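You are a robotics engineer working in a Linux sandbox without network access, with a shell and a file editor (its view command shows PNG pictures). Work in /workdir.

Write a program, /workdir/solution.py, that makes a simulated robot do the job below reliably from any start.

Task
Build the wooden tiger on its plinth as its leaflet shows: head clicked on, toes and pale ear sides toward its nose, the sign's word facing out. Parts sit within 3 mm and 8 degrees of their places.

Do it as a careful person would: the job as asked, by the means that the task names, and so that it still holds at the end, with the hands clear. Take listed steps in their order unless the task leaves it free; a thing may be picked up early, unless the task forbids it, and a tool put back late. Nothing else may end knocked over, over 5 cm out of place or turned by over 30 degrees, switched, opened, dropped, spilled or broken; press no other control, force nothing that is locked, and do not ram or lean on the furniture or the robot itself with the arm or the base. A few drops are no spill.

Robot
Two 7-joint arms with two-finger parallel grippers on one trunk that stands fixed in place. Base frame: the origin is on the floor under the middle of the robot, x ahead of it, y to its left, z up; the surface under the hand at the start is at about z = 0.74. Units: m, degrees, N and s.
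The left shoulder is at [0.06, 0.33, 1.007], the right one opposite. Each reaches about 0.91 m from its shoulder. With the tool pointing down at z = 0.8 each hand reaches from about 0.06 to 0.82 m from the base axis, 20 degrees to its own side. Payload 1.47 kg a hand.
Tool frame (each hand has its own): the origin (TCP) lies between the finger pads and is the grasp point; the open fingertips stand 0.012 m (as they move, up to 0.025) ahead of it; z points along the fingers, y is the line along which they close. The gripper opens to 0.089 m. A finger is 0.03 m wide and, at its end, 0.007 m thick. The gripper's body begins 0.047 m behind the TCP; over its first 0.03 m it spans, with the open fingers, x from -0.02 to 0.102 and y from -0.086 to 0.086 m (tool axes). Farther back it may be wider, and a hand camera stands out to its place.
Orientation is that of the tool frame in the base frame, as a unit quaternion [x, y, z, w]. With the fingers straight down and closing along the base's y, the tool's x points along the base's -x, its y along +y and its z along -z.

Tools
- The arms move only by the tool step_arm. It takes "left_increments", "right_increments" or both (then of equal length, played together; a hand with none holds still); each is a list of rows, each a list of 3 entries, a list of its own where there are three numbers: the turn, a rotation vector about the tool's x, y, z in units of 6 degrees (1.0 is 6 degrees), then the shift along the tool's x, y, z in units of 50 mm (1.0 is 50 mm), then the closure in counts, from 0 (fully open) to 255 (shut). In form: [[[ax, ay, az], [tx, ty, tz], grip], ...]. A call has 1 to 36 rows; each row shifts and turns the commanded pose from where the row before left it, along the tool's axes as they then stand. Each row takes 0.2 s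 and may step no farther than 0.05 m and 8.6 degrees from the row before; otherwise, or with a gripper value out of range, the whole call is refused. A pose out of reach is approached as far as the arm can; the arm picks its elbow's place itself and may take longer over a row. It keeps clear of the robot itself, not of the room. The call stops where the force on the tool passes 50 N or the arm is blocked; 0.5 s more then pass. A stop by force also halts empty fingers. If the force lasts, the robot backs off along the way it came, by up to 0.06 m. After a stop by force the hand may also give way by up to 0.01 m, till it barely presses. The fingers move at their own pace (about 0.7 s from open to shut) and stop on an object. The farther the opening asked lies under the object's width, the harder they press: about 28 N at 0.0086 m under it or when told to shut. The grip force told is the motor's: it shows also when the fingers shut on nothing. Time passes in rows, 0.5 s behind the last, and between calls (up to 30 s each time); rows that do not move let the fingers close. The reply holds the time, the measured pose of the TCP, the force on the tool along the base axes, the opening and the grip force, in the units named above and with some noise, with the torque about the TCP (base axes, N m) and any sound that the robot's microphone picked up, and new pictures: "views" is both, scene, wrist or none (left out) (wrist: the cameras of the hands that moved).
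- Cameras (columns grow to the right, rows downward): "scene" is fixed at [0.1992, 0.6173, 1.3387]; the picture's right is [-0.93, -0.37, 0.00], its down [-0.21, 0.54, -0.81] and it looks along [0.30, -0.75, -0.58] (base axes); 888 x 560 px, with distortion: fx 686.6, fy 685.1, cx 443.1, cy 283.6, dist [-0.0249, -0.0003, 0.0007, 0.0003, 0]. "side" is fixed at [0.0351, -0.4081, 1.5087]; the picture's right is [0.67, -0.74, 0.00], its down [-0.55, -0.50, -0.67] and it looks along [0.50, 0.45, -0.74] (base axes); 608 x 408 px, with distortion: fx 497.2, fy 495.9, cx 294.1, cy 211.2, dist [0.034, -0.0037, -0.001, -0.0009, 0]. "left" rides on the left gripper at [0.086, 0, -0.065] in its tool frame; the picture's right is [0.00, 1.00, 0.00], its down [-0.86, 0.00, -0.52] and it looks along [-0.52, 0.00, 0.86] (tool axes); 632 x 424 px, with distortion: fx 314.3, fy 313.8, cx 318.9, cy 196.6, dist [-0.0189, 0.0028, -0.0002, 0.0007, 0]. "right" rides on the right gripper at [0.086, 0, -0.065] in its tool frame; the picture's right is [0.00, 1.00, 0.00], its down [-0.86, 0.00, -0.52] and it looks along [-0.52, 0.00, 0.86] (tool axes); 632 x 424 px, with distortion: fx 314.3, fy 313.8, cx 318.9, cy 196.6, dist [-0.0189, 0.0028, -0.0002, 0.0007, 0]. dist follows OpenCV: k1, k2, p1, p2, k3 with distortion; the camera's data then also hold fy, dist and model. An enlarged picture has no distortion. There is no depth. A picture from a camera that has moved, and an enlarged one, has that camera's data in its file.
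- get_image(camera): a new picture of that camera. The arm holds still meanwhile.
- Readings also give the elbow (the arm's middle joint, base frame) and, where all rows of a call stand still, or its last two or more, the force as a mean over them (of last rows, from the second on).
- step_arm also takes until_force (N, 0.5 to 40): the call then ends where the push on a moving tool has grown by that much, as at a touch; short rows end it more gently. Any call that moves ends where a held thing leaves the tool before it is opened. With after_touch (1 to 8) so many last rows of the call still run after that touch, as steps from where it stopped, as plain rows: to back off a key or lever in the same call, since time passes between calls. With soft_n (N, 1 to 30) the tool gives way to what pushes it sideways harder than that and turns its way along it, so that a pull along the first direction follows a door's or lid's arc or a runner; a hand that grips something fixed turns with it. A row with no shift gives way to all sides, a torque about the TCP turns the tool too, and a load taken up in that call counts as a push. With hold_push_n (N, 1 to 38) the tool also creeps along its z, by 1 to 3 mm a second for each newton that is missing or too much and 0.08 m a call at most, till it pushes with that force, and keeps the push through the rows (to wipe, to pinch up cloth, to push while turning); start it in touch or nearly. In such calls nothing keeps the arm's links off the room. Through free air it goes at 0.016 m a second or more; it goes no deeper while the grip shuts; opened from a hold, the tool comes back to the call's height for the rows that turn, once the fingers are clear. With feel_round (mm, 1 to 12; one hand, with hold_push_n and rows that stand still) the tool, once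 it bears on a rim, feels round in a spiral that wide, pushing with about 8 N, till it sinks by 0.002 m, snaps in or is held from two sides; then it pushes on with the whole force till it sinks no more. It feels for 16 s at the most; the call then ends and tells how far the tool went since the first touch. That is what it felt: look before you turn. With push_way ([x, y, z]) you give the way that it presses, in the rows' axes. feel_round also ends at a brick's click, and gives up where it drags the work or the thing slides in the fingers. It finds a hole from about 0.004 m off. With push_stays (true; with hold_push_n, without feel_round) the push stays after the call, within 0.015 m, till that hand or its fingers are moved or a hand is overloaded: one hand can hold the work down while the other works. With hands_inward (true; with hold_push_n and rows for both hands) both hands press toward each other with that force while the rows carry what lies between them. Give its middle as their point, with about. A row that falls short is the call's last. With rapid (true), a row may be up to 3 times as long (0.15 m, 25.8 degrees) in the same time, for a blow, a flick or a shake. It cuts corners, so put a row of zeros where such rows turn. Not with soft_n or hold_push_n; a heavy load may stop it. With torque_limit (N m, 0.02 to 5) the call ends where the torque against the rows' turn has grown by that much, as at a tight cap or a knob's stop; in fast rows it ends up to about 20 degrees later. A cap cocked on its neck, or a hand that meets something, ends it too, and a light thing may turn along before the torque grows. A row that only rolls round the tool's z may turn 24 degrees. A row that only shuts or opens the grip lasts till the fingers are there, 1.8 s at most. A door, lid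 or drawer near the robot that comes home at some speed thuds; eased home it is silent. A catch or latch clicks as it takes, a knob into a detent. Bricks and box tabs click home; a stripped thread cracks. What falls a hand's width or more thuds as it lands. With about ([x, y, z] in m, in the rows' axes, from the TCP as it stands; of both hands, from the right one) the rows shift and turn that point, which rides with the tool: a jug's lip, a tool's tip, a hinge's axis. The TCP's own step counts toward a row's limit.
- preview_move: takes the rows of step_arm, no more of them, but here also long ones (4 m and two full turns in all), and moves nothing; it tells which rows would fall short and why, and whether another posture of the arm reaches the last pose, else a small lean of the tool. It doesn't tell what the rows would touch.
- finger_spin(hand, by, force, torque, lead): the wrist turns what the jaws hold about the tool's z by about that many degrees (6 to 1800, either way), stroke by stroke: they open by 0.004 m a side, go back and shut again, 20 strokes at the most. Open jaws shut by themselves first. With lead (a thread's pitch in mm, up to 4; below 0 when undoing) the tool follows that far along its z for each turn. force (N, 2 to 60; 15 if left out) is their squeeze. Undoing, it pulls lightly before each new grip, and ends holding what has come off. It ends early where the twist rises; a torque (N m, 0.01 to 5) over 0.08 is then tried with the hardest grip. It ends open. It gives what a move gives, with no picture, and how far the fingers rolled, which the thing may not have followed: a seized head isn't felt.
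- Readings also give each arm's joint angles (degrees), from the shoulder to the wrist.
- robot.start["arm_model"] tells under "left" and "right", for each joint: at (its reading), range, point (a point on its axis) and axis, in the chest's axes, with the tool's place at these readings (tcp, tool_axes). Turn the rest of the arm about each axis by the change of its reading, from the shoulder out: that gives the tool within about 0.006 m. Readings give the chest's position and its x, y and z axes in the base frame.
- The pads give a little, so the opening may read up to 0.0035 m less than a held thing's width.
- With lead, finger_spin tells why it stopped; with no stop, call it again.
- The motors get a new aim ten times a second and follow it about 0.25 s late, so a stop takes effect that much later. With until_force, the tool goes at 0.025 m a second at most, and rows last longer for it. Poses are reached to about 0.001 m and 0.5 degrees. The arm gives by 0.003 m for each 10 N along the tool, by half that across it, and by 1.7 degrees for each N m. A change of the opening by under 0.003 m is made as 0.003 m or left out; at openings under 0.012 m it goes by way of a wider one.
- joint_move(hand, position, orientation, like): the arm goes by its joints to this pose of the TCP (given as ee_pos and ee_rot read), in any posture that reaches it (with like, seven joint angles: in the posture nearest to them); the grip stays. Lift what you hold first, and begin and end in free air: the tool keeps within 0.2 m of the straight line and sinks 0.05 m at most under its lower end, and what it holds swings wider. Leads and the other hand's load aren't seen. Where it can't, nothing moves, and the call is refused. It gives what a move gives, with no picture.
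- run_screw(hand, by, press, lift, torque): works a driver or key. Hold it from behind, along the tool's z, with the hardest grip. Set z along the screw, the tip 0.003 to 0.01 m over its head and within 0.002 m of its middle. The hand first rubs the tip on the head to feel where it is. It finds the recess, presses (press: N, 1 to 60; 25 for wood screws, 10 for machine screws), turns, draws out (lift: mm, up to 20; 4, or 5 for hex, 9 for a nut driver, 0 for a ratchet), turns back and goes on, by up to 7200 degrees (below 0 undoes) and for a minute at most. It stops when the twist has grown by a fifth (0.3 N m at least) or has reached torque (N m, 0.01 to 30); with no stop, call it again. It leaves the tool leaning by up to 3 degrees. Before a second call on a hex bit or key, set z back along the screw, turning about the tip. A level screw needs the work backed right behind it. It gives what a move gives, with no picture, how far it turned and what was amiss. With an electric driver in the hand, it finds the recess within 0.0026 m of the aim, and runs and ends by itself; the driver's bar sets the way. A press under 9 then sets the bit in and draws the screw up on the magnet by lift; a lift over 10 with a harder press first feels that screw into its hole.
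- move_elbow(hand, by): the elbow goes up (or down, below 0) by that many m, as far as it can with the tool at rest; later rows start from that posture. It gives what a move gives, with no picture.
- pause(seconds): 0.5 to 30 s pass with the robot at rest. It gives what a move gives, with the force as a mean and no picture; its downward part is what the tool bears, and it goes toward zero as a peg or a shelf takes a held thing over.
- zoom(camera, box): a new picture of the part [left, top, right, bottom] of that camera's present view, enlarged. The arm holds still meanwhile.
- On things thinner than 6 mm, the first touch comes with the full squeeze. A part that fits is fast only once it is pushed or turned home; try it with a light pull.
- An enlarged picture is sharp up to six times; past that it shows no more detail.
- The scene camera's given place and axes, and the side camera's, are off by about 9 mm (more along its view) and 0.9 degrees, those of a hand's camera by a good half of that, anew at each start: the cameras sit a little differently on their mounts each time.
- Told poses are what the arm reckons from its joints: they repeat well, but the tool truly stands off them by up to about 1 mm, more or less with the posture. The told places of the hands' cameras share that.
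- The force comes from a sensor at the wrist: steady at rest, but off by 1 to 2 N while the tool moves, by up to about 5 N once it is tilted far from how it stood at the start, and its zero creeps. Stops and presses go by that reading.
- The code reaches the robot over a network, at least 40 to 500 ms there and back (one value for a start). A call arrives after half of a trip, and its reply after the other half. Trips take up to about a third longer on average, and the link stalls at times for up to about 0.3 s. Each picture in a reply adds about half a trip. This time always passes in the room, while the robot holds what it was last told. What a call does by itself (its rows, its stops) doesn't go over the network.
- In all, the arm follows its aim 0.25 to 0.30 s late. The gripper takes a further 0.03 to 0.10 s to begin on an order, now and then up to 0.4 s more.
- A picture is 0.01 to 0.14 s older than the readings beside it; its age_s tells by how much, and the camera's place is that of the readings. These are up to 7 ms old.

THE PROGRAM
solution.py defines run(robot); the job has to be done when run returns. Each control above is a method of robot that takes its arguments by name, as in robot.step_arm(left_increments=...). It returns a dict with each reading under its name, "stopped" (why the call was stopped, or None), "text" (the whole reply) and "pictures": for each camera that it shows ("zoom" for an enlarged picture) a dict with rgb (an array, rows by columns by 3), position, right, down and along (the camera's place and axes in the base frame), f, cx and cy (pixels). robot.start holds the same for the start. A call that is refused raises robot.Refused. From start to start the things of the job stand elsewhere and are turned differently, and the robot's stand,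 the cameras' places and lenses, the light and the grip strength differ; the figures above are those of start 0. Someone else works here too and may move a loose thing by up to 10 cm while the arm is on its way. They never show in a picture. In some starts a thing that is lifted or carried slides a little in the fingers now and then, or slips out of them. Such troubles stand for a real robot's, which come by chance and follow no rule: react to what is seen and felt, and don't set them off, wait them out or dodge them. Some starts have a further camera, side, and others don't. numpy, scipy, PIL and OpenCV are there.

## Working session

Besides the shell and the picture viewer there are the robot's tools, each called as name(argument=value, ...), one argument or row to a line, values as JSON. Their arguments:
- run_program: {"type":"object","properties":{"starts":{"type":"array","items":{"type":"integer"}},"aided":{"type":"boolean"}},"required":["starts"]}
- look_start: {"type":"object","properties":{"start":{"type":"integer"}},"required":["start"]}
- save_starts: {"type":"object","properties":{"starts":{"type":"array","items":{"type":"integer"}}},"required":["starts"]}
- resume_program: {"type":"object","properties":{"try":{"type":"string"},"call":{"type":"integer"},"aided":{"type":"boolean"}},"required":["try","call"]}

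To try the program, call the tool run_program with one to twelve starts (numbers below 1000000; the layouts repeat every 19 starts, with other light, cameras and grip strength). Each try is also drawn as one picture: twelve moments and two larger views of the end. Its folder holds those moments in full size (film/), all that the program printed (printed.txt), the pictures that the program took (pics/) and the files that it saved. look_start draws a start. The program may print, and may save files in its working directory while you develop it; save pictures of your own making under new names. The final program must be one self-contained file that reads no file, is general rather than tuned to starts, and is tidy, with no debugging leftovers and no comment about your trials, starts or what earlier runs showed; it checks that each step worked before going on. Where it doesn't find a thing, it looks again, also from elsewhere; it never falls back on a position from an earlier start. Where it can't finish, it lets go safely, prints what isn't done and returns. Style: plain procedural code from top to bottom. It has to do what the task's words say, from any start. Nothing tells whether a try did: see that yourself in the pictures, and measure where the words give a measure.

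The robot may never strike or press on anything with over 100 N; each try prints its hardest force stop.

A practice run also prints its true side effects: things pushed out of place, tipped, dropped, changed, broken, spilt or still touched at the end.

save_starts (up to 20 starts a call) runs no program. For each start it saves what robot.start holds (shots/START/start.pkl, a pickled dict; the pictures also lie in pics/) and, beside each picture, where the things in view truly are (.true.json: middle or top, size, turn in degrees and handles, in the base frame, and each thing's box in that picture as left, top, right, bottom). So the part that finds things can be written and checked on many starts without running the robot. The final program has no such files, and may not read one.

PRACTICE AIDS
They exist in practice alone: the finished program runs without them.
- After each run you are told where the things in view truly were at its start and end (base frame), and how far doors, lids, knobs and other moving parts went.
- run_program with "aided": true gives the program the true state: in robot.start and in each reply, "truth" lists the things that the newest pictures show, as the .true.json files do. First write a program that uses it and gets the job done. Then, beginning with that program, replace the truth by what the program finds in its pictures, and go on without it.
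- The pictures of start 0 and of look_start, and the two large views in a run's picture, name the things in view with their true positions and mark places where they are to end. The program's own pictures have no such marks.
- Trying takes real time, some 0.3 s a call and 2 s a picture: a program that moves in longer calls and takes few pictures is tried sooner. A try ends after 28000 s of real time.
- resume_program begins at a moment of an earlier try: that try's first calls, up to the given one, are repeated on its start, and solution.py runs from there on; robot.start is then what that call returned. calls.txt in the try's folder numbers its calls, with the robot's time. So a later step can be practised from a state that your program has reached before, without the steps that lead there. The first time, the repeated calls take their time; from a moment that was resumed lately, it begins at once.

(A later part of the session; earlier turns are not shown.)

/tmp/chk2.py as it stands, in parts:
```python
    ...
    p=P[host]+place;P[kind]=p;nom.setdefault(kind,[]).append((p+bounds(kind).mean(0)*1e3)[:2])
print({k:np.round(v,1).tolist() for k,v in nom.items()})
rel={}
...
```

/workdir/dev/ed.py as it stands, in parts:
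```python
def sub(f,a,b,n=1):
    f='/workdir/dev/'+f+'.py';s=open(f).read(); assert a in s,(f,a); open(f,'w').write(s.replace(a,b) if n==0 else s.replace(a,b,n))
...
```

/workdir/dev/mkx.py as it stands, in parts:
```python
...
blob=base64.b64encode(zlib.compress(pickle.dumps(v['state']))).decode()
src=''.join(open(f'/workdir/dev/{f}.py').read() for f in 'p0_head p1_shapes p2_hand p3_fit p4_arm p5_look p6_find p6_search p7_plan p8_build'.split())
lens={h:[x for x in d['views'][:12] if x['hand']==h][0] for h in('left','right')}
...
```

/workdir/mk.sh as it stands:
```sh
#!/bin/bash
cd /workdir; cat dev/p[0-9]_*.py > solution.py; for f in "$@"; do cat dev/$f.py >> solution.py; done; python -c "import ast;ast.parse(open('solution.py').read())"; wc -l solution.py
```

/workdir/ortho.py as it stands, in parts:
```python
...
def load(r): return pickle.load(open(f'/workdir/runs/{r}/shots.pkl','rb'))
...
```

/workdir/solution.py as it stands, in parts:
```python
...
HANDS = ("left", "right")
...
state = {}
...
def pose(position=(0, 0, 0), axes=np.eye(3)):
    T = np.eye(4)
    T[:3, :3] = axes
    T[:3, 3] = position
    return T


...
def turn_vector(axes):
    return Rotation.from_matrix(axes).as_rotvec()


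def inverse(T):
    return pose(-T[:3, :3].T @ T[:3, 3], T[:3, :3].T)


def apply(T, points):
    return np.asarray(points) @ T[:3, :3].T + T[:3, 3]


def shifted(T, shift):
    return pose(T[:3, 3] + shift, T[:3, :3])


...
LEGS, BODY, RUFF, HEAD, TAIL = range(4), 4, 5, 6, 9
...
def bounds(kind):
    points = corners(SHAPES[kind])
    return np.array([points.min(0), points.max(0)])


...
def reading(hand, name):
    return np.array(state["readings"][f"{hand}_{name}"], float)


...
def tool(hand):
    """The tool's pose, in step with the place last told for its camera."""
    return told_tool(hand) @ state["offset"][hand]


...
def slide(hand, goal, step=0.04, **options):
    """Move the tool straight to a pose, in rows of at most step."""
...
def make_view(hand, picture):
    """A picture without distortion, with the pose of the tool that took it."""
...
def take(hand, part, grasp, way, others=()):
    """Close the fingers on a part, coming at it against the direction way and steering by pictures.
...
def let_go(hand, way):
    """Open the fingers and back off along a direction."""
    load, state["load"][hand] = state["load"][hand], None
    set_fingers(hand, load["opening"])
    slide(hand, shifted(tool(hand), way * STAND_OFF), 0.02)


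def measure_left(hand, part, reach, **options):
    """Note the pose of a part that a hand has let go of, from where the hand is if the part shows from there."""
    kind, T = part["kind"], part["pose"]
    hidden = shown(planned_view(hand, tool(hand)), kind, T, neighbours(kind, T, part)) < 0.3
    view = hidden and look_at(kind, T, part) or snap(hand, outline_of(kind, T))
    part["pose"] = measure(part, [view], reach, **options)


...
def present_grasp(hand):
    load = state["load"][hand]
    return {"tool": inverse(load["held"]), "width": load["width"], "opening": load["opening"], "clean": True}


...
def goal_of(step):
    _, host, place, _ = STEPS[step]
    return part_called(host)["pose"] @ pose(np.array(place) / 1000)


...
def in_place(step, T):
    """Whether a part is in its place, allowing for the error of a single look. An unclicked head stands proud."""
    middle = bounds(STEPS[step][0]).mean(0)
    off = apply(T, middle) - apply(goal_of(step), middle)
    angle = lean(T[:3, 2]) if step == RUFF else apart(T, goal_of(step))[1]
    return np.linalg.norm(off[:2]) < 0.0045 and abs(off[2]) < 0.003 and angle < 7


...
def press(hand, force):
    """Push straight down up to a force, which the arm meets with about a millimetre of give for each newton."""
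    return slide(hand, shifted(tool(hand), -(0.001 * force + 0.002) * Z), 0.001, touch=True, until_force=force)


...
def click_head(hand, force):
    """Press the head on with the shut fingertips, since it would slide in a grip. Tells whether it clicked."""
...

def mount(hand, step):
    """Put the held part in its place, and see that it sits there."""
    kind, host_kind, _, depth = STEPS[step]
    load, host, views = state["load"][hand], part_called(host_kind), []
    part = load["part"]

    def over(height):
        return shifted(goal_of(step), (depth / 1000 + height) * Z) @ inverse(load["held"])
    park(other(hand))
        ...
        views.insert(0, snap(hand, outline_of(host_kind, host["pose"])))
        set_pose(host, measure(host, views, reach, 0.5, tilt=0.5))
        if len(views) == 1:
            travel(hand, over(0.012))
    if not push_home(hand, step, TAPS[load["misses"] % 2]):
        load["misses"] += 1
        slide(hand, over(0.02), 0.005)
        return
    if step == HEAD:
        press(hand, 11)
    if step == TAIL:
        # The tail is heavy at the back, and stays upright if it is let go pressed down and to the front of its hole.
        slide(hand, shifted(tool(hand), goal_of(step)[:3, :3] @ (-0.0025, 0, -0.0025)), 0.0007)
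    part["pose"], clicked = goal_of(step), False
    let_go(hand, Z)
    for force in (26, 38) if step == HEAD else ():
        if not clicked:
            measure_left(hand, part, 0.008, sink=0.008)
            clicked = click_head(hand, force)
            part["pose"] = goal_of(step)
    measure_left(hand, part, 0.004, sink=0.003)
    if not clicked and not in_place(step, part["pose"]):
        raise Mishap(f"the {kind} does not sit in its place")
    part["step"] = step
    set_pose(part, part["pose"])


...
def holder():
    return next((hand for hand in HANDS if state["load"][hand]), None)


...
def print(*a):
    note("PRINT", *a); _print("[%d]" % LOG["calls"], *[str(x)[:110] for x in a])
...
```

View /workdir/pics/a.png

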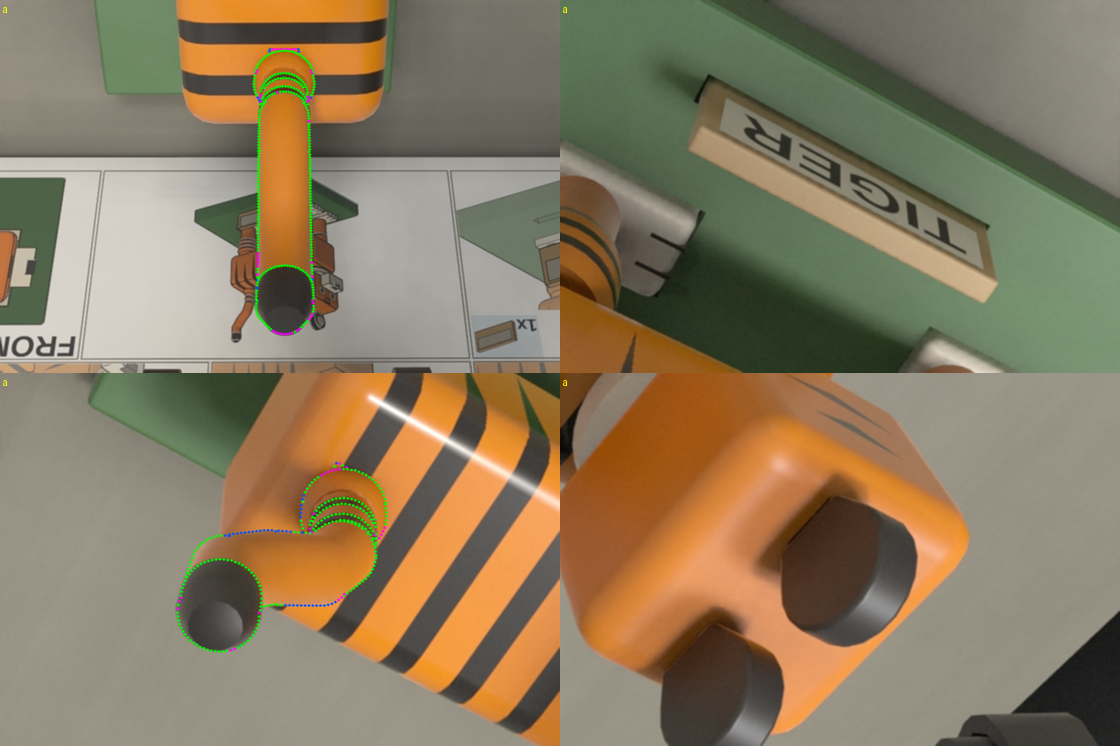

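```bash
cd /workdir/dev; cat ed.py; PYTHONPATH=. python - <<'EOF'
from ed import *
sub('p8_build','''    if step == HEAD:
        press(hand, 11)
    if step == TAIL:
        # The tail is heavy at the back, and stays upright if it is let go pressed down and to the front of its hole.
        slide(hand, shifted(tool(hand), goal_of(step)[:3, :3] @ (-0.0025, 0, -0.0025)), 0.0007)
    part["pose"], clicked = goal_of(step), False
    let_go(hand, Z)
    for force in (26, 38) if step == HEAD else ():
        if not clicked:
            measure_left(hand, part, 0.008, sink=0.008)
            clicked = click_head(hand, force)
            part["pose"] = goal_of(step)
    measure_left(hand, part, 0.004, sink=0.003)
    if not clicked''','''    clicked = False
    if step == HEAD:
        clicked = leave_head(hand)
    elif step == TAIL:
        leave_tail(hand)
    else:
        leave(hand, step)
    if not clicked''')
sub('p8_build','''def mount(hand, step):''','''def leave(hand, step, reach=0.004, sink=0.003):
    """Let go of a part in its place, and measure how it sits there."""
    part = state["load"][hand]["part"]
    part["pose"] = goal_of(step)
    let_go(hand, Z)
    measure_left(hand, part, reach, sink=sink)


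def leave_head(hand):
    """Let go of the head and click it on, with more force if it does not click at once. Tells whether it clicked."""
    head = state["load"][hand]["part"]
    press(hand, 11)
    leave(hand, HEAD, 0.008, 0.008)
    clicked = click_head(hand, 26)
    if not clicked:
        head["pose"] = goal_of(HEAD)
        measure_left(hand, head, 0.008, sink=0.008)
        clicked = click_head(hand, 38)
    head["pose"] = goal_of(HEAD)
    measure_left(hand, head, 0.004, sink=0.003)
    return clicked


def leave_tail(hand):
    """Let go of the tail, and take it again to set it upright if it leans.

    It is heavy at the back, and stays upright if it is let go pressed down and to the front of its hole.
    """
    tail, grasp, axes = state["load"][hand]["part"], dict(present_grasp(hand), cost=0), goal_of(TAIL)[:3, :3]
    for again in range(3):
        if again:
            take(hand, tail, grasp, Z)
            held = state["load"][hand]["held"]
            slide(hand, pose((tool(hand) @ held)[:3, 3], axes) @ inverse(held), 0.001)
        slide(hand, shifted(tool(hand), axes @ (-0.0025, 0, -0.0025)), 0.0007)
        leave(hand, TAIL)
        if not in_place(TAIL, tail["pose"]) or tail["pose"][:3, 2] @ axes[:, 0] < np.radians(1.5):
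            break


def mount(hand, step):''')
EOF
cat > mkx2.py <<'EOF'
import pickle,sys,base64,zlib
run,call=sys.argv[1],int(sys.argv[2])
d=pickle.load(open(f'/workdir/runs/{run}/log.pkl','rb'))
v=[v for v in d['views'] if v['call']<=call][-1]
blob=base64.b64encode(zlib.compress(pickle.dumps(v['state']))).decode()
src=''.join(open(f'/workdir/dev/{f}.py').read() for f in 'p0_head p1_shapes p2_hand p3_fit p4_arm p5_look p6_find p6_search p7_plan p8_build'.split())
src+=f'''
import pickle,base64,zlib
def f1(v, n=1): return "(" + " ".join("%.*f" % (n, x) for x in np.ravel(v)) + ")"
def dd(A, B, kind=None):
    m = bounds(kind).mean(0) if kind else np.zeros(3)
    return f1((apply(B, m) - apply(A, m)) * 1e3) + f1(np.degrees(turn_vector(B[:3, :3] @ A[:3, :3].T)))
def run(robot):
    state.update(pickle.loads(zlib.decompress(base64.b64decode("{blob}"))))
    state.update(robot=robot,readings=dict(robot.start),clutter=np.zeros((0,3)))
    state["lens"]={{h:make_view(h,call("get_image",camera=h)["pictures"][h]) for h in HANDS}}
    hand=holder();tail=state["load"][hand]["part"];goal=goal_of(TAIL);axes=goal[:3,:3];grasp=dict(present_grasp(hand),cost=0)
    def seen(tag):
        t=[x for x in state["readings"].get("truth") or [] if "tail" in x["name"]]
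        print(tag,dd(np.eye(4),inverse(goal)@tail["pose"],"tail"),[(x["centre"],x["tilt"]) for x in t])
    def regrip():
        take(hand, tail, grasp, Z)
        held = state["load"][hand]["held"]
        slide(hand, pose((tool(hand) @ held)[:3, 3], axes) @ inverse(held), 0.001)
    for k,d in enumerate({sys.argv[3]}):
        if k: regrip()
        slide(hand, shifted(tool(hand), axes @ (np.array(d)/1000)), 0.0007)
        F=reading(hand,"ft_force")@axes
        leave(hand,TAIL);seen(str(d)+f1(F))
'''
open('/workdir/solution.py','w').write(src)
EOF
python mkx2.py 041_start177 361 "[(2,0,0),(-2.5,0,-2.5),(2,0,0),(-2.5,0,-2.5),(2,0,0),(-2.5,0,-2.5),(-2.5,0,-2.5),(-2.5,0,-2.5),(2,0,0),(-2.5,0,-1),(2,0,0),(-2.5,0,-1),(2,0,0),(-4,0,-2.5)]"
```

```text
def sub(f,a,b,n=1):
    f='/workdir/dev/'+f+'.py';s=open(f).read(); assert a in s,(f,a); open(f,'w').write(s.replace(a,b) if n==0 else s.replace(a,b,n))
def redef(f,name,new):
    import re
    f='/workdir/dev/'+f+'.py';s=open(f).read();a=s.index('def '+name+'(')
    m=re.search(r'\n\n\n(?=\S)',s[a:]);b=a+m.start()+1 if m else len(s)
    open(f,'w').write(s[:a]+new.strip('\n')+'\n'+s[b:] if new else s[:a]+s[b+2:])
```

resume_program(
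  try="041_start177",
  call=361,
  aided=true,
)

```text
start 177: the program ran to its end; ended at 840 s after 173 calls; force stops 0; side effects: none; picture: runs/042_start177/film.png
truly, at the start (base frame, m): tiger plinth middle [0.488, 0.037, 0.751], turned 0.0 degrees; front leg middle [0.276, 0.328, 0.774], turned 129.0 degrees; front leg middle [0.405, 0.335, 0.774], turned 162.0 degrees; hind leg middle [0.461, 0.211, 0.774], turned -39.0 degrees; hind leg middle [0.284, 0.262, 0.774], turned 14.0 degrees; tiger body middle [0.579, 0.337, 0.779], turned -170.0 degrees; neck ruff middle [0.33, 0.118, 0.747], turned -30.0 degrees; tiger ear middle [0.525, -0.123, 0.763], turned -77.0 degrees; tiger ear middle [0.536, -0.172, 0.763], turned -77.0 degrees; tiger tail middle [0.34, -0.009, 0.748], turned -151.0 degrees; name sign middle [0.486, -0.189, 0.761], turned -77.0 degrees; tiger head middle [0.346, -0.228, 0.763], turned 146.0 degrees; parts stand middle [0.513, -0.182, 0.748], turned -77.0 degrees; long rose stem middle [0.505, -0.339, 0.832], turned -90.0 degrees; short rose stem middle [0.445, -0.34, 0.812], turned -90.0 degrees; tiger leaflet middle [0.72, 0.021, 0.873], turned -91.0 degrees
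truly, at the end (base frame, m): tiger plinth middle [0.488, 0.037, 0.751], turned 0.0 degrees; front leg middle [0.431, 0.035, 0.788], turned 0.0 degrees; front leg middle [0.432, 0.069, 0.788], turned 0.0 degrees; hind leg middle [0.529, 0.068, 0.788], turned 0.0 degrees; hind leg middle [0.528, 0.034, 0.788], turned 0.0 degrees; tiger body middle [0.487, 0.051, 0.851], turned 0.0 degrees; neck ruff middle [0.439, 0.051, 0.871], turned -9.0 degrees; tiger tail middle [0.553, 0.05, 0.896], turned 0.0 degrees; name sign middle [0.486, -0.189, 0.761], turned -77.0 degrees; tiger head middle [0.432, 0.051, 0.902], turned -1.0 degrees; tiger leaflet middle [0.72, 0.021, 0.873], turned -91.0 degrees; parts stand middle [0.513, -0.183, 0.748], turned -77.0 degrees; leaf sprig middle [0.385, -0.4, 0.795], turned -90.0 degrees; leaf sprig middle [0.325, -0.34, 0.795], turned -90.0 degrees; short rose stem middle [0.445, -0.4, 0.812], turned -90.0 degrees; leaf sprig middle [0.385, -0.34, 0.795], turned -90.0 degrees
(2, 0, 0)(-1.1 -0.0 0.5) (1.1 -0.5 0.9)(-0.1 2.7 -0.7) [([0.555, 0.051, 0.896], 3)]
(-2.5, 0, -2.5)(2.6 -0.2 2.9) (-0.1 0.5 1.1)(-0.3 2.9 0.2) [([0.554, 0.051, 0.896], 3)]
(2, 0, 0)(-1.1 -0.3 0.5) (0.2 -0.1 1.1)(-0.1 3.0 0.3) [([0.555, 0.051, 0.896], 3)]
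(-2.5, 0, -2.5)(2.8 -0.5 2.7) (-1.5 -0.2 0.6)(-0.0 1.9 0.1) [([0.553, 0.051, 0.896], 2)]
(2, 0, 0)(-1.1 -0.4 0.8) (0.5 -0.7 1.2)(0.2 3.1 0.0) [([0.555, 0.05, 0.896], 3)]
(-2.5, 0, -2.5)(2.5 -0.6 2.3) (-1.6 -0.6 0.1)(0.1 1.6 0.0) [([0.552, 0.051, 0.896], 1)]
(-2.5, 0, -2.5)(2.5 -0.0 4.8) (-2.0 -0.2 0.4)(0.0 1.5 0.1) [([0.552, 0.051, 0.896], 1)]
(-2.5, 0, -2.5)(3.0 0.1 2.8) (-2.2 -0.3 0.3)(-0.0 1.5 0.0) [([0.552, 0.051, 0.896], 1)]
(2, 0, 0)(-0.6 0.4 -0.1) (-0.7 -0.9 1.2)(0.1 3.0 -0.1) [([0.554, 0.05, 0.896], 3)]
(-2.5, 0, -1)(3.0 0.1 2.2) (-1.2 -1.1 1.0)(0.3 2.9 -0.3) [([0.553, 0.05, 0.896], 3)]
(2, 0, 0)(-1.0 -0.2 0.9) (-1.3 -0.7 0.8)(-0.3 3.0 0.0) [([0.553, 0.05, 0.896], 3)]
(-2.5, 0, -1)(3.0 -0.2 1.8) (-1.6 -0.9 1.1)(-0.2 2.9 -0.2) [([0.553, 0.05, 0.896], 3)]
(2, 0, 0)(-0.2 0.2 0.4) (-1.3 -1.0 1.2)(-0.1 3.1 -0.4) [([0.553, 0.05, 0.896], 3)]
(-4, 0, -2.5)(3.9 0.0 2.4) (-1.7 -1.1 1.4)(0.3 2.9 -0.5) [([0.553, 0.05, 0.896], 3)]
```

```bash
cd /workdir/dev; PYTHONPATH=. python - <<'EOF'
from ed import *
sub('p8_build','np.radians(1.5):\n            break','np.radians(1.8):\n            break')
EOF
cd ..; ./mk.sh; awk 'length>120' solution.py | wc -l; python -m pyflakes solution.py 2>&1 | head; cp solution.py keep/solution_final2.py
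```

```text
2298 solution.py
0
python3.13: No module named pyflakes
```

run_program(
  starts=[196,183,184,185,186,187],
)

```text
start 196: the program ran to its end; ended at 738 s after 431 calls; force stops 0; side effects: none; picture: runs/043_start196/film.png
truly, at the start (base frame, m): tiger plinth middle [0.488, 0.037, 0.751], turned 0.0 degrees; front leg middle [0.276, 0.328, 0.774], turned 129.0 degrees; front leg middle [0.405, 0.335, 0.774], turned 162.0 degrees; hind leg middle [0.461, 0.211, 0.774], turned -39.0 degrees; hind leg middle [0.284, 0.262, 0.774], turned 14.0 degrees; tiger body middle [0.579, 0.337, 0.779], turned -170.0 degrees; neck ruff middle [0.33, 0.118, 0.747], turned -30.0 degrees; tiger ear middle [0.525, -0.123, 0.763], turned -77.0 degrees; tiger ear middle [0.536, -0.172, 0.763], turned -77.0 degrees; tiger tail middle [0.34, -0.009, 0.748], turned -151.0 degrees; name sign middle [0.486, -0.189, 0.761], turned -77.0 degrees; tiger head middle [0.346, -0.228, 0.763], turned 146.0 degrees; long rose stem middle [0.505, -0.339, 0.832], turned -90.0 degrees; parts stand middle [0.513, -0.182, 0.748], turned -77.0 degrees; short rose stem middle [0.445, -0.34, 0.812], turned -90.0 degrees; leaf sprig middle [0.385, -0.34, 0.795], turned -90.0 degrees
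truly, at the end (base frame, m): tiger plinth middle [0.488, 0.037, 0.751], turned 0.0 degrees; front leg middle [0.432, 0.035, 0.788], turned 0.0 degrees; front leg middle [0.432, 0.069, 0.788], turned 0.0 degrees; hind leg middle [0.53, 0.068, 0.788], turned 0.0 degrees; hind leg middle [0.53, 0.034, 0.788], turned 0.0 degrees; tiger body middle [0.488, 0.051, 0.851], turned 0.0 degrees; neck ruff middle [0.439, 0.051, 0.871], turned -171.0 degrees; tiger ear middle [0.444, 0.036, 0.931], turned 0.0 degrees; tiger ear middle [0.444, 0.066, 0.931], turned 0.0 degrees; tiger tail middle [0.554, 0.051, 0.896], turned 0.0 degrees; name sign middle [0.488, -0.003, 0.771], turned 0.0 degrees; tiger head middle [0.433, 0.051, 0.902], turned -1.0 degrees; leaf sprig middle [0.385, -0.4, 0.795], turned -90.0 degrees; leaf sprig middle [0.325, -0.34, 0.795], turned -90.0 degrees; short rose stem middle [0.445, -0.4, 0.812], turned -90.0 degrees; leaf sprig middle [0.385, -0.34, 0.795], turned -90.0 degrees
truly, parts that move: light switch rocker turns from -7 (shut) to 7 (open) degrees: 7 at the start, 7 to 7 on the way, 7 at the end
The tiger is built.

start 183: the program ran to its end; ended at 1068 s after 600 calls; force stops 0; side effects: none; picture: runs/043_start183/film.png
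truly, at the start (base frame, m): tiger plinth middle [0.464, 0.014, 0.751], turned 121.0 degrees; front leg middle [0.295, 0.208, 0.774], turned 67.0 degrees; front leg middle [0.453, 0.168, 0.774], turned 171.0 degrees; hind leg middle [0.357, -0.156, 0.774], turned 32.0 degrees; hind leg middle [0.392, 0.188, 0.774], turned 39.0 degrees; tiger body middle [0.485, 0.274, 0.779], turned -75.0 degrees; neck ruff middle [0.295, 0.126, 0.747], turned 162.0 degrees; tiger ear middle [0.48, -0.145, 0.763], turned -82.0 degrees; tiger ear middle [0.487, -0.195, 0.763], turned -82.0 degrees; tiger tail middle [0.276, -0.2, 0.748], turned 118.0 degrees; name sign middle [0.435, -0.207, 0.761], turned -82.0 degrees; tiger head middle [0.272, -0.03, 0.763], turned 129.0 degrees; long rose stem middle [0.506, -0.388, 0.832], turned -90.0 degrees; tiger leaflet middle [0.691, 0.022, 0.873], turned -89.0 degrees; short rose stem middle [0.445, -0.39, 0.812], turned -90.0 degrees; parts stand middle [0.463, -0.203, 0.748], turned -82.0 degrees
truly, at the end (base frame, m): tiger plinth middle [0.464, 0.014, 0.751], turned 121.0 degrees; front leg middle [0.495, -0.033, 0.788], turned 121.0 degrees; front leg middle [0.466, -0.051, 0.788], turned 121.0 degrees; hind leg middle [0.446, 0.051, 0.788], turned 121.0 degrees; hind leg middle [0.416, 0.033, 0.788], turned 120.0 degrees; tiger body middle [0.453, 0.006, 0.851], turned 120.0 degrees; neck ruff middle [0.478, -0.036, 0.871], turned 143.0 degrees; tiger ear middle [0.488, -0.024, 0.931], turned 122.0 degrees; tiger ear middle [0.462, -0.04, 0.931], turned 121.0 degrees; tiger tail middle [0.419, 0.063, 0.896], turned 121.0 degrees; name sign middle [0.499, 0.035, 0.771], turned 121.0 degrees; tiger head middle [0.481, -0.041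, 0.902], turned 120.0 degrees; leaf sprig middle [0.325, -0.39, 0.795], turned -90.0 degrees; leaf sprig middle [0.385, -0.45, 0.795], turned -90.0 degrees; leaf sprig middle [0.385, -0.39, 0.795], turned -90.0 degrees; short rose stem middle [0.445, -0.45, 0.812], turned -90.0 degrees
Taking stock, since the hind leg slipped out of the fingers.
Taking stock, since the tail slipped out of the fingers.
The tiger is built.

start 184: the program ran to its end; ended at 730 s after 383 calls; force stops 0; side effects: none; picture: runs/043_start184/film.png
truly, at the start (base frame, m): tiger plinth middle [0.371, 0.107, 0.751], turned -45.0 degrees; front leg middle [0.537, 0.139, 0.774], turned -16.0 degrees; front leg middle [0.402, 0.28, 0.774], turned -40.0 degrees; hind leg middle [0.617, 0.236, 0.774], turned -120.0 degrees; hind leg middle [0.327, 0.41, 0.774], turned 77.0 degrees; tiger body middle [0.526, 0.311, 0.779], turned 83.0 degrees; neck ruff middle [0.33, -0.108, 0.747], turned -68.0 degrees; tiger ear middle [0.51, -0.091, 0.763], turned -114.0 degrees; tiger ear middle [0.49, -0.137, 0.763], turned -114.0 degrees; tiger tail middle [0.668, -0.215, 0.747], turned 157.0 degrees; name sign middle [0.44, -0.12, 0.761], turned -114.0 degrees; tiger head middle [0.571, 0.047, 0.763], turned 76.0 degrees; long rose stem middle [0.555, -0.289, 0.832], turned -90.0 degrees; short rose stem middle [0.495, -0.29, 0.812], turned -90.0 degrees; leaf sprig middle [0.435, -0.29, 0.795], turned -90.0 degrees; leaf sprig middle [0.375, -0.29, 0.795], turned -90.0 degrees
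truly, at the end (base frame, m): tiger plinth middle [0.371, 0.107, 0.751], turned -45.0 degrees; front leg middle [0.355, 0.17, 0.788], turned -45.0 degrees; front leg middle [0.331, 0.146, 0.788], turned -45.0 degrees; hind leg middle [0.423, 0.1, 0.788], turned -45.0 degrees; hind leg middle [0.399, 0.077, 0.788], turned -45.0 degrees; tiger body middle [0.381, 0.118, 0.851], turned -45.0 degrees; neck ruff middle [0.348, 0.153, 0.871], turned -113.0 degrees; tiger ear middle [0.361, 0.161, 0.931], turned -44.0 degrees; tiger ear middle [0.339, 0.139, 0.931], turned -44.0 degrees; tiger tail middle [0.426, 0.072, 0.896], turned -46.0 degrees; name sign middle [0.342, 0.079, 0.771], turned -45.0 degrees; tiger head middle [0.342, 0.157, 0.902], turned -45.0 degrees; moss block middle [0.335, -0.54, 0.758], turned -90.0 degrees; leaf sprig middle [0.435, -0.35, 0.795], turned -90.0 degrees; leaf sprig middle [0.375, -0.29, 0.795], turned -90.0 degrees; short rose stem middle [0.495, -0.35, 0.812], turned -90.0 degrees
The tiger is built.

start 185: the program ran to its end; ended at 1061 s after 520 calls; force stops 0; side effects: none; picture: runs/043_start185/film.png
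truly, at the start (base frame, m): tiger plinth middle [0.542, 0.181, 0.751], turned -84.0 degrees; front leg middle [0.33, 0.074, 0.774], turned -143.0 degrees; front leg middle [0.443, 0.037, 0.774], turned 172.0 degrees; hind leg middle [0.552, 0.395, 0.774], turned -151.0 degrees; hind leg middle [0.36, 0.242, 0.774], turned 139.0 degrees; tiger body middle [0.437, 0.378, 0.779], turned -110.0 degrees; neck ruff middle [0.302, -0.171, 0.747], turned -119.0 degrees; tiger ear middle [0.593, 0.008, 0.763], turned -110.0 degrees; tiger ear middle [0.577, -0.039, 0.763], turned -110.0 degrees; tiger tail middle [0.425, 0.22, 0.748], turned -1.0 degrees; name sign middle [0.525, -0.026, 0.761], turned -110.0 degrees; tiger head middle [0.387, -0.073, 0.763], turned 147.0 degrees; leaf sprig middle [0.375, -0.24, 0.795], turned -90.0 degrees; leaf sprig middle [0.435, -0.24, 0.795], turned -90.0 degrees; long rose stem middle [0.555, -0.238, 0.832], turned -90.0 degrees; short rose stem middle [0.495, -0.24, 0.812], turned -90.0 degrees
truly, at the end (base frame, m): tiger plinth middle [0.543, 0.181, 0.751], turned -84.0 degrees; front leg middle [0.535, 0.237, 0.788], turned -84.0 degrees; front leg middle [0.569, 0.24, 0.788], turned -84.0 degrees; hind leg middle [0.58, 0.144, 0.788], turned -84.0 degrees; hind leg middle [0.545, 0.14, 0.788], turned -84.0 degrees; tiger body middle [0.558, 0.182, 0.851], turned -84.0 degrees; neck ruff middle [0.553, 0.23, 0.871], turned 151.0 degrees; tiger ear middle [0.539, 0.225, 0.931], turned -84.0 degrees; tiger ear middle [0.569, 0.227, 0.931], turned -84.0 degrees; tiger tail middle [0.565, 0.118, 0.896], turned -84.0 degrees; name sign middle [0.503, 0.177, 0.771], turned -83.0 degrees; tiger head middle [0.552, 0.237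, 0.902], turned -84.0 degrees; moss block middle [0.335, -0.49, 0.758], turned -90.0 degrees; leaf sprig middle [0.435, -0.3, 0.795], turned -90.0 degrees; long planter middle [0.46, -0.49, 0.771], turned -90.0 degrees; leaf sprig middle [0.375, -0.24, 0.795], turned -90.0 degrees
Taking stock, since the hind leg slipped out of the fingers.
The tiger is built.

start 186: the program ran to its end; ended at 726 s after 391 calls; force stops 0; side effects: none; picture: runs/043_start186/film.png
truly, at the start (base frame, m): tiger plinth middle [0.531, 0.064, 0.751], turned -40.0 degrees; front leg middle [0.362, 0.098, 0.774], turned 17.0 degrees; front leg middle [0.407, 0.324, 0.774], turned 77.0 degrees; hind leg middle [0.414, 0.232, 0.774], turned 153.0 degrees; hind leg middle [0.489, 0.33, 0.774], turned 28.0 degrees; tiger body middle [0.617, 0.28, 0.779], turned -111.0 degrees; neck ruff middle [0.459, -0.144, 0.747], turned -37.0 degrees; tiger ear middle [0.638, -0.096, 0.763], turned -95.0 degrees; tiger ear middle [0.633, -0.145, 0.763], turned -95.0 degrees; tiger tail middle [0.495, -0.239, 0.747], turned 16.0 degrees; name sign middle [0.58, -0.146, 0.761], turned -95.0 degrees; tiger head middle [0.372, -0.19, 0.763], turned 82.0 degrees; leaf sprig middle [0.425, -0.34, 0.795], turned -90.0 degrees; leaf sprig middle [0.485, -0.34, 0.795], turned -90.0 degrees; short rose stem middle [0.545, -0.34, 0.812], turned -90.0 degrees; long rose stem middle [0.605, -0.338, 0.832], turned -90.0 degrees
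truly, at the end (base frame, m): tiger plinth middle [0.531, 0.064, 0.751], turned -40.0 degrees; front leg middle [0.509, 0.124, 0.788], turned -40.0 degrees; front leg middle [0.487, 0.098, 0.788], turned -40.0 degrees; hind leg middle [0.562, 0.035, 0.788], turned -40.0 degrees; hind leg middle [0.584, 0.062, 0.788], turned -40.0 degrees; tiger body middle [0.541, 0.076, 0.851], turned -40.0 degrees; neck ruff middle [0.504, 0.107, 0.871], turned 43.0 degrees; tiger ear middle [0.517, 0.116, 0.931], turned -39.0 degrees; tiger ear middle [0.498, 0.092, 0.931], turned -39.0 degrees; tiger tail middle [0.591, 0.034, 0.896], turned -40.0 degrees; name sign middle [0.506, 0.033, 0.771], turned -40.0 degrees; tiger head middle [0.499, 0.111, 0.902], turned -40.0 degrees; leaf sprig middle [0.425, -0.34, 0.795], turned -90.0 degrees; leaf sprig middle [0.485, -0.4, 0.795], turned -90.0 degrees; moss block middle [0.385, -0.59, 0.758], turned -90.0 degrees; leaf sprig middle [0.485, -0.34, 0.795], turned -90.0 degrees
The tiger is built.

start 187: the program ran to its end; ended at 752 s after 412 calls; force stops 0; side effects: none; picture: runs/043_start187/film.png
truly, at the start (base frame, m): tiger plinth middle [0.509, 0.085, 0.751], turned -1.0 degrees; front leg middle [0.367, 0.295, 0.774], turned 54.0 degrees; front leg middle [0.454, 0.265, 0.774], turned 59.0 degrees; hind leg middle [0.393, 0.225, 0.774], turned 68.0 degrees; hind leg middle [0.375, 0.394, 0.774], turned 72.0 degrees; tiger body middle [0.566, 0.298, 0.779], turned -122.0 degrees; neck ruff middle [0.608, -0.041, 0.747], turned -21.0 degrees; tiger ear middle [0.517, -0.069, 0.763], turned -89.0 degrees; tiger ear middle [0.517, -0.119, 0.763], turned -89.0 degrees; tiger tail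 middle [0.589, -0.209, 0.747], turned -107.0 degrees; name sign middle [0.464, -0.125, 0.761], turned -89.0 degrees; tiger head middle [0.321, -0.148, 0.763], turned 126.0 degrees; long rose stem middle [0.555, -0.288, 0.832], turned -90.0 degrees; long rose stem middle [0.556, -0.348, 0.832], turned -90.0 degrees; short rose stem middle [0.495, -0.29, 0.812], turned -90.0 degrees; short rose stem middle [0.495, -0.35, 0.812], turned -90.0 degrees
truly, at the end (base frame, m): tiger plinth middle [0.51, 0.085, 0.751], turned -1.0 degrees; front leg middle [0.454, 0.083, 0.788], turned -1.0 degrees; front leg middle [0.454, 0.117, 0.788], turned -1.0 degrees; hind leg middle [0.551, 0.116, 0.788], turned -1.0 degrees; hind leg middle [0.551, 0.081, 0.788], turned -1.0 degrees; tiger body middle [0.511, 0.099, 0.851], turned -1.0 degrees; neck ruff middle [0.464, 0.1, 0.871], turned 0.0 degrees; tiger ear middle [0.467, 0.084, 0.931], turned -1.0 degrees; tiger ear middle [0.467, 0.116, 0.931], turned 0.0 degrees; tiger tail middle [0.576, 0.098, 0.896], turned -1.0 degrees; name sign middle [0.509, 0.045, 0.771], turned 0.0 degrees; tiger head middle [0.456, 0.1, 0.902], turned -1.0 degrees; moss block middle [0.335, -0.54, 0.758], turned -90.0 degrees; leaf sprig middle [0.435, -0.35, 0.795], turned -90.0 degrees; leaf sprig middle [0.375, -0.29, 0.795], turned -90.0 degrees; short rose stem middle [0.495, -0.35, 0.812], turned -90.0 degrees
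The tiger is built.
```

```bash
cd /workdir; export OMP_NUM_THREADS=1 OPENBLAS_NUM_THREADS=1; cat > /tmp/chk3.py <<'EOF'
import sys
s=open('/tmp/chk2.py').read()
a=s.index("D='''")+5;b=s.index("'''",a)
s=s[:a]+sys.stdin.read().strip()+s[b:]
s=s.replace("print({k:","nom['tail'][0][0]+=1\nprint({k:")
exec(s)
EOF
python /tmp/chk3.py <<'EOF'
196 488 37 0 432 35 0 432 69 0 530 68 0 530 34 0 488 51 0 439 51 0 444 36 0 444 66 0 554 51 0 488 -3 0 433 51 -1
183 464 14 121 495 -33 121 466 -51 121 446 51 121 416 33 120 453 6 120 478 -36 0 488 -24 122 462 -40 121 419 63 121 499 35 121 481 -41 120
184 371 107 -45 355 170 -45 331 146 -45 423 100 -45 399 77 -45 381 118 -45 348 153 0 361 161 -44 339 139 -44 426 72 -46 342 79 -45 342 157 -45
185 543 181 -84 535 237 -84 569 240 -84 580 144 -84 545 140 -84 558 182 -84 553 230 0 539 225 -84 569 227 -84 565 118 -84 503 177 -83 552 237 -84
186 531 64 -40 509 124 -40 487 98 -40 562 35 -40 584 62 -40 541 76 -40 504 107 0 517 116 -39 498 92 -39 591 34 -40 506 33 -40 499 111 -40
187 510 85 -1 454 83 -1 454 117 -1 551 116 -1 551 81 -1 511 99 -1 464 100 0 467 84 -1 467 116 0 576 98 -1 509 45 0 456 100 -1
EOF
```

```text
{'front leg': [[-56.3, 32.0], [-56.3, -2.1]], 'hind leg': [[41.0, 32.0], [41.0, -2.1]], 'body': [[-0.4, 15.0]], 'ruff': [[-48.4, 15.0]], 'head': [[-55.9, 15.0]], 'ear': [[-44.4, 30.5], [-44.4, -0.5]], 'tail': [[63.9, 15.0]], 'sign': [[0.0, -41.0]]}
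[[0.4, -1.0], [0.9, -1.0], [2.1, -1.0]] 196 max 2.3 mm (tail), 1 deg
[[-0.8, -1.5], [0.0, -1.2], [1.3, -1.7]] 183 max 2.1 mm (ruff), 1 deg
[[-0.3, -0.2], [0.0, -0.2], [-0.3, -0.9]] 184 max 1.4 mm (front leg), 1 deg
[[1.0, 0.0], [1.1, -0.2], [1.0, 0.3]] 185 max 1.4 mm (ear), 1 deg
[[0.3, 0.6], [1.2, 0.4], [1.3, 0.6]] 186 max 1.5 mm (hind leg), 1 deg
[[1.2, -1.0], [1.6, -0.9], [1.8, -0.9]] 187 max 2.3 mm (ruff), 1 deg
front leg [0.2 0. ] [0.4 0.7]
hind leg [ 0.4 -0.3] [0.6 0.7]
body [ 0.3 -0.5] [0.7 0.7]
ruff [ 0.  -0.2] [1.2 0.9]
ear [ 0.3 -0.1] [0.8 0.8]
tail [ 1.2 -0.6] [0.8 0.8]
sign [-0.1  0.8] [0.4 0.3]
head [ 0.8 -0.5] [0.6 0.6]
```

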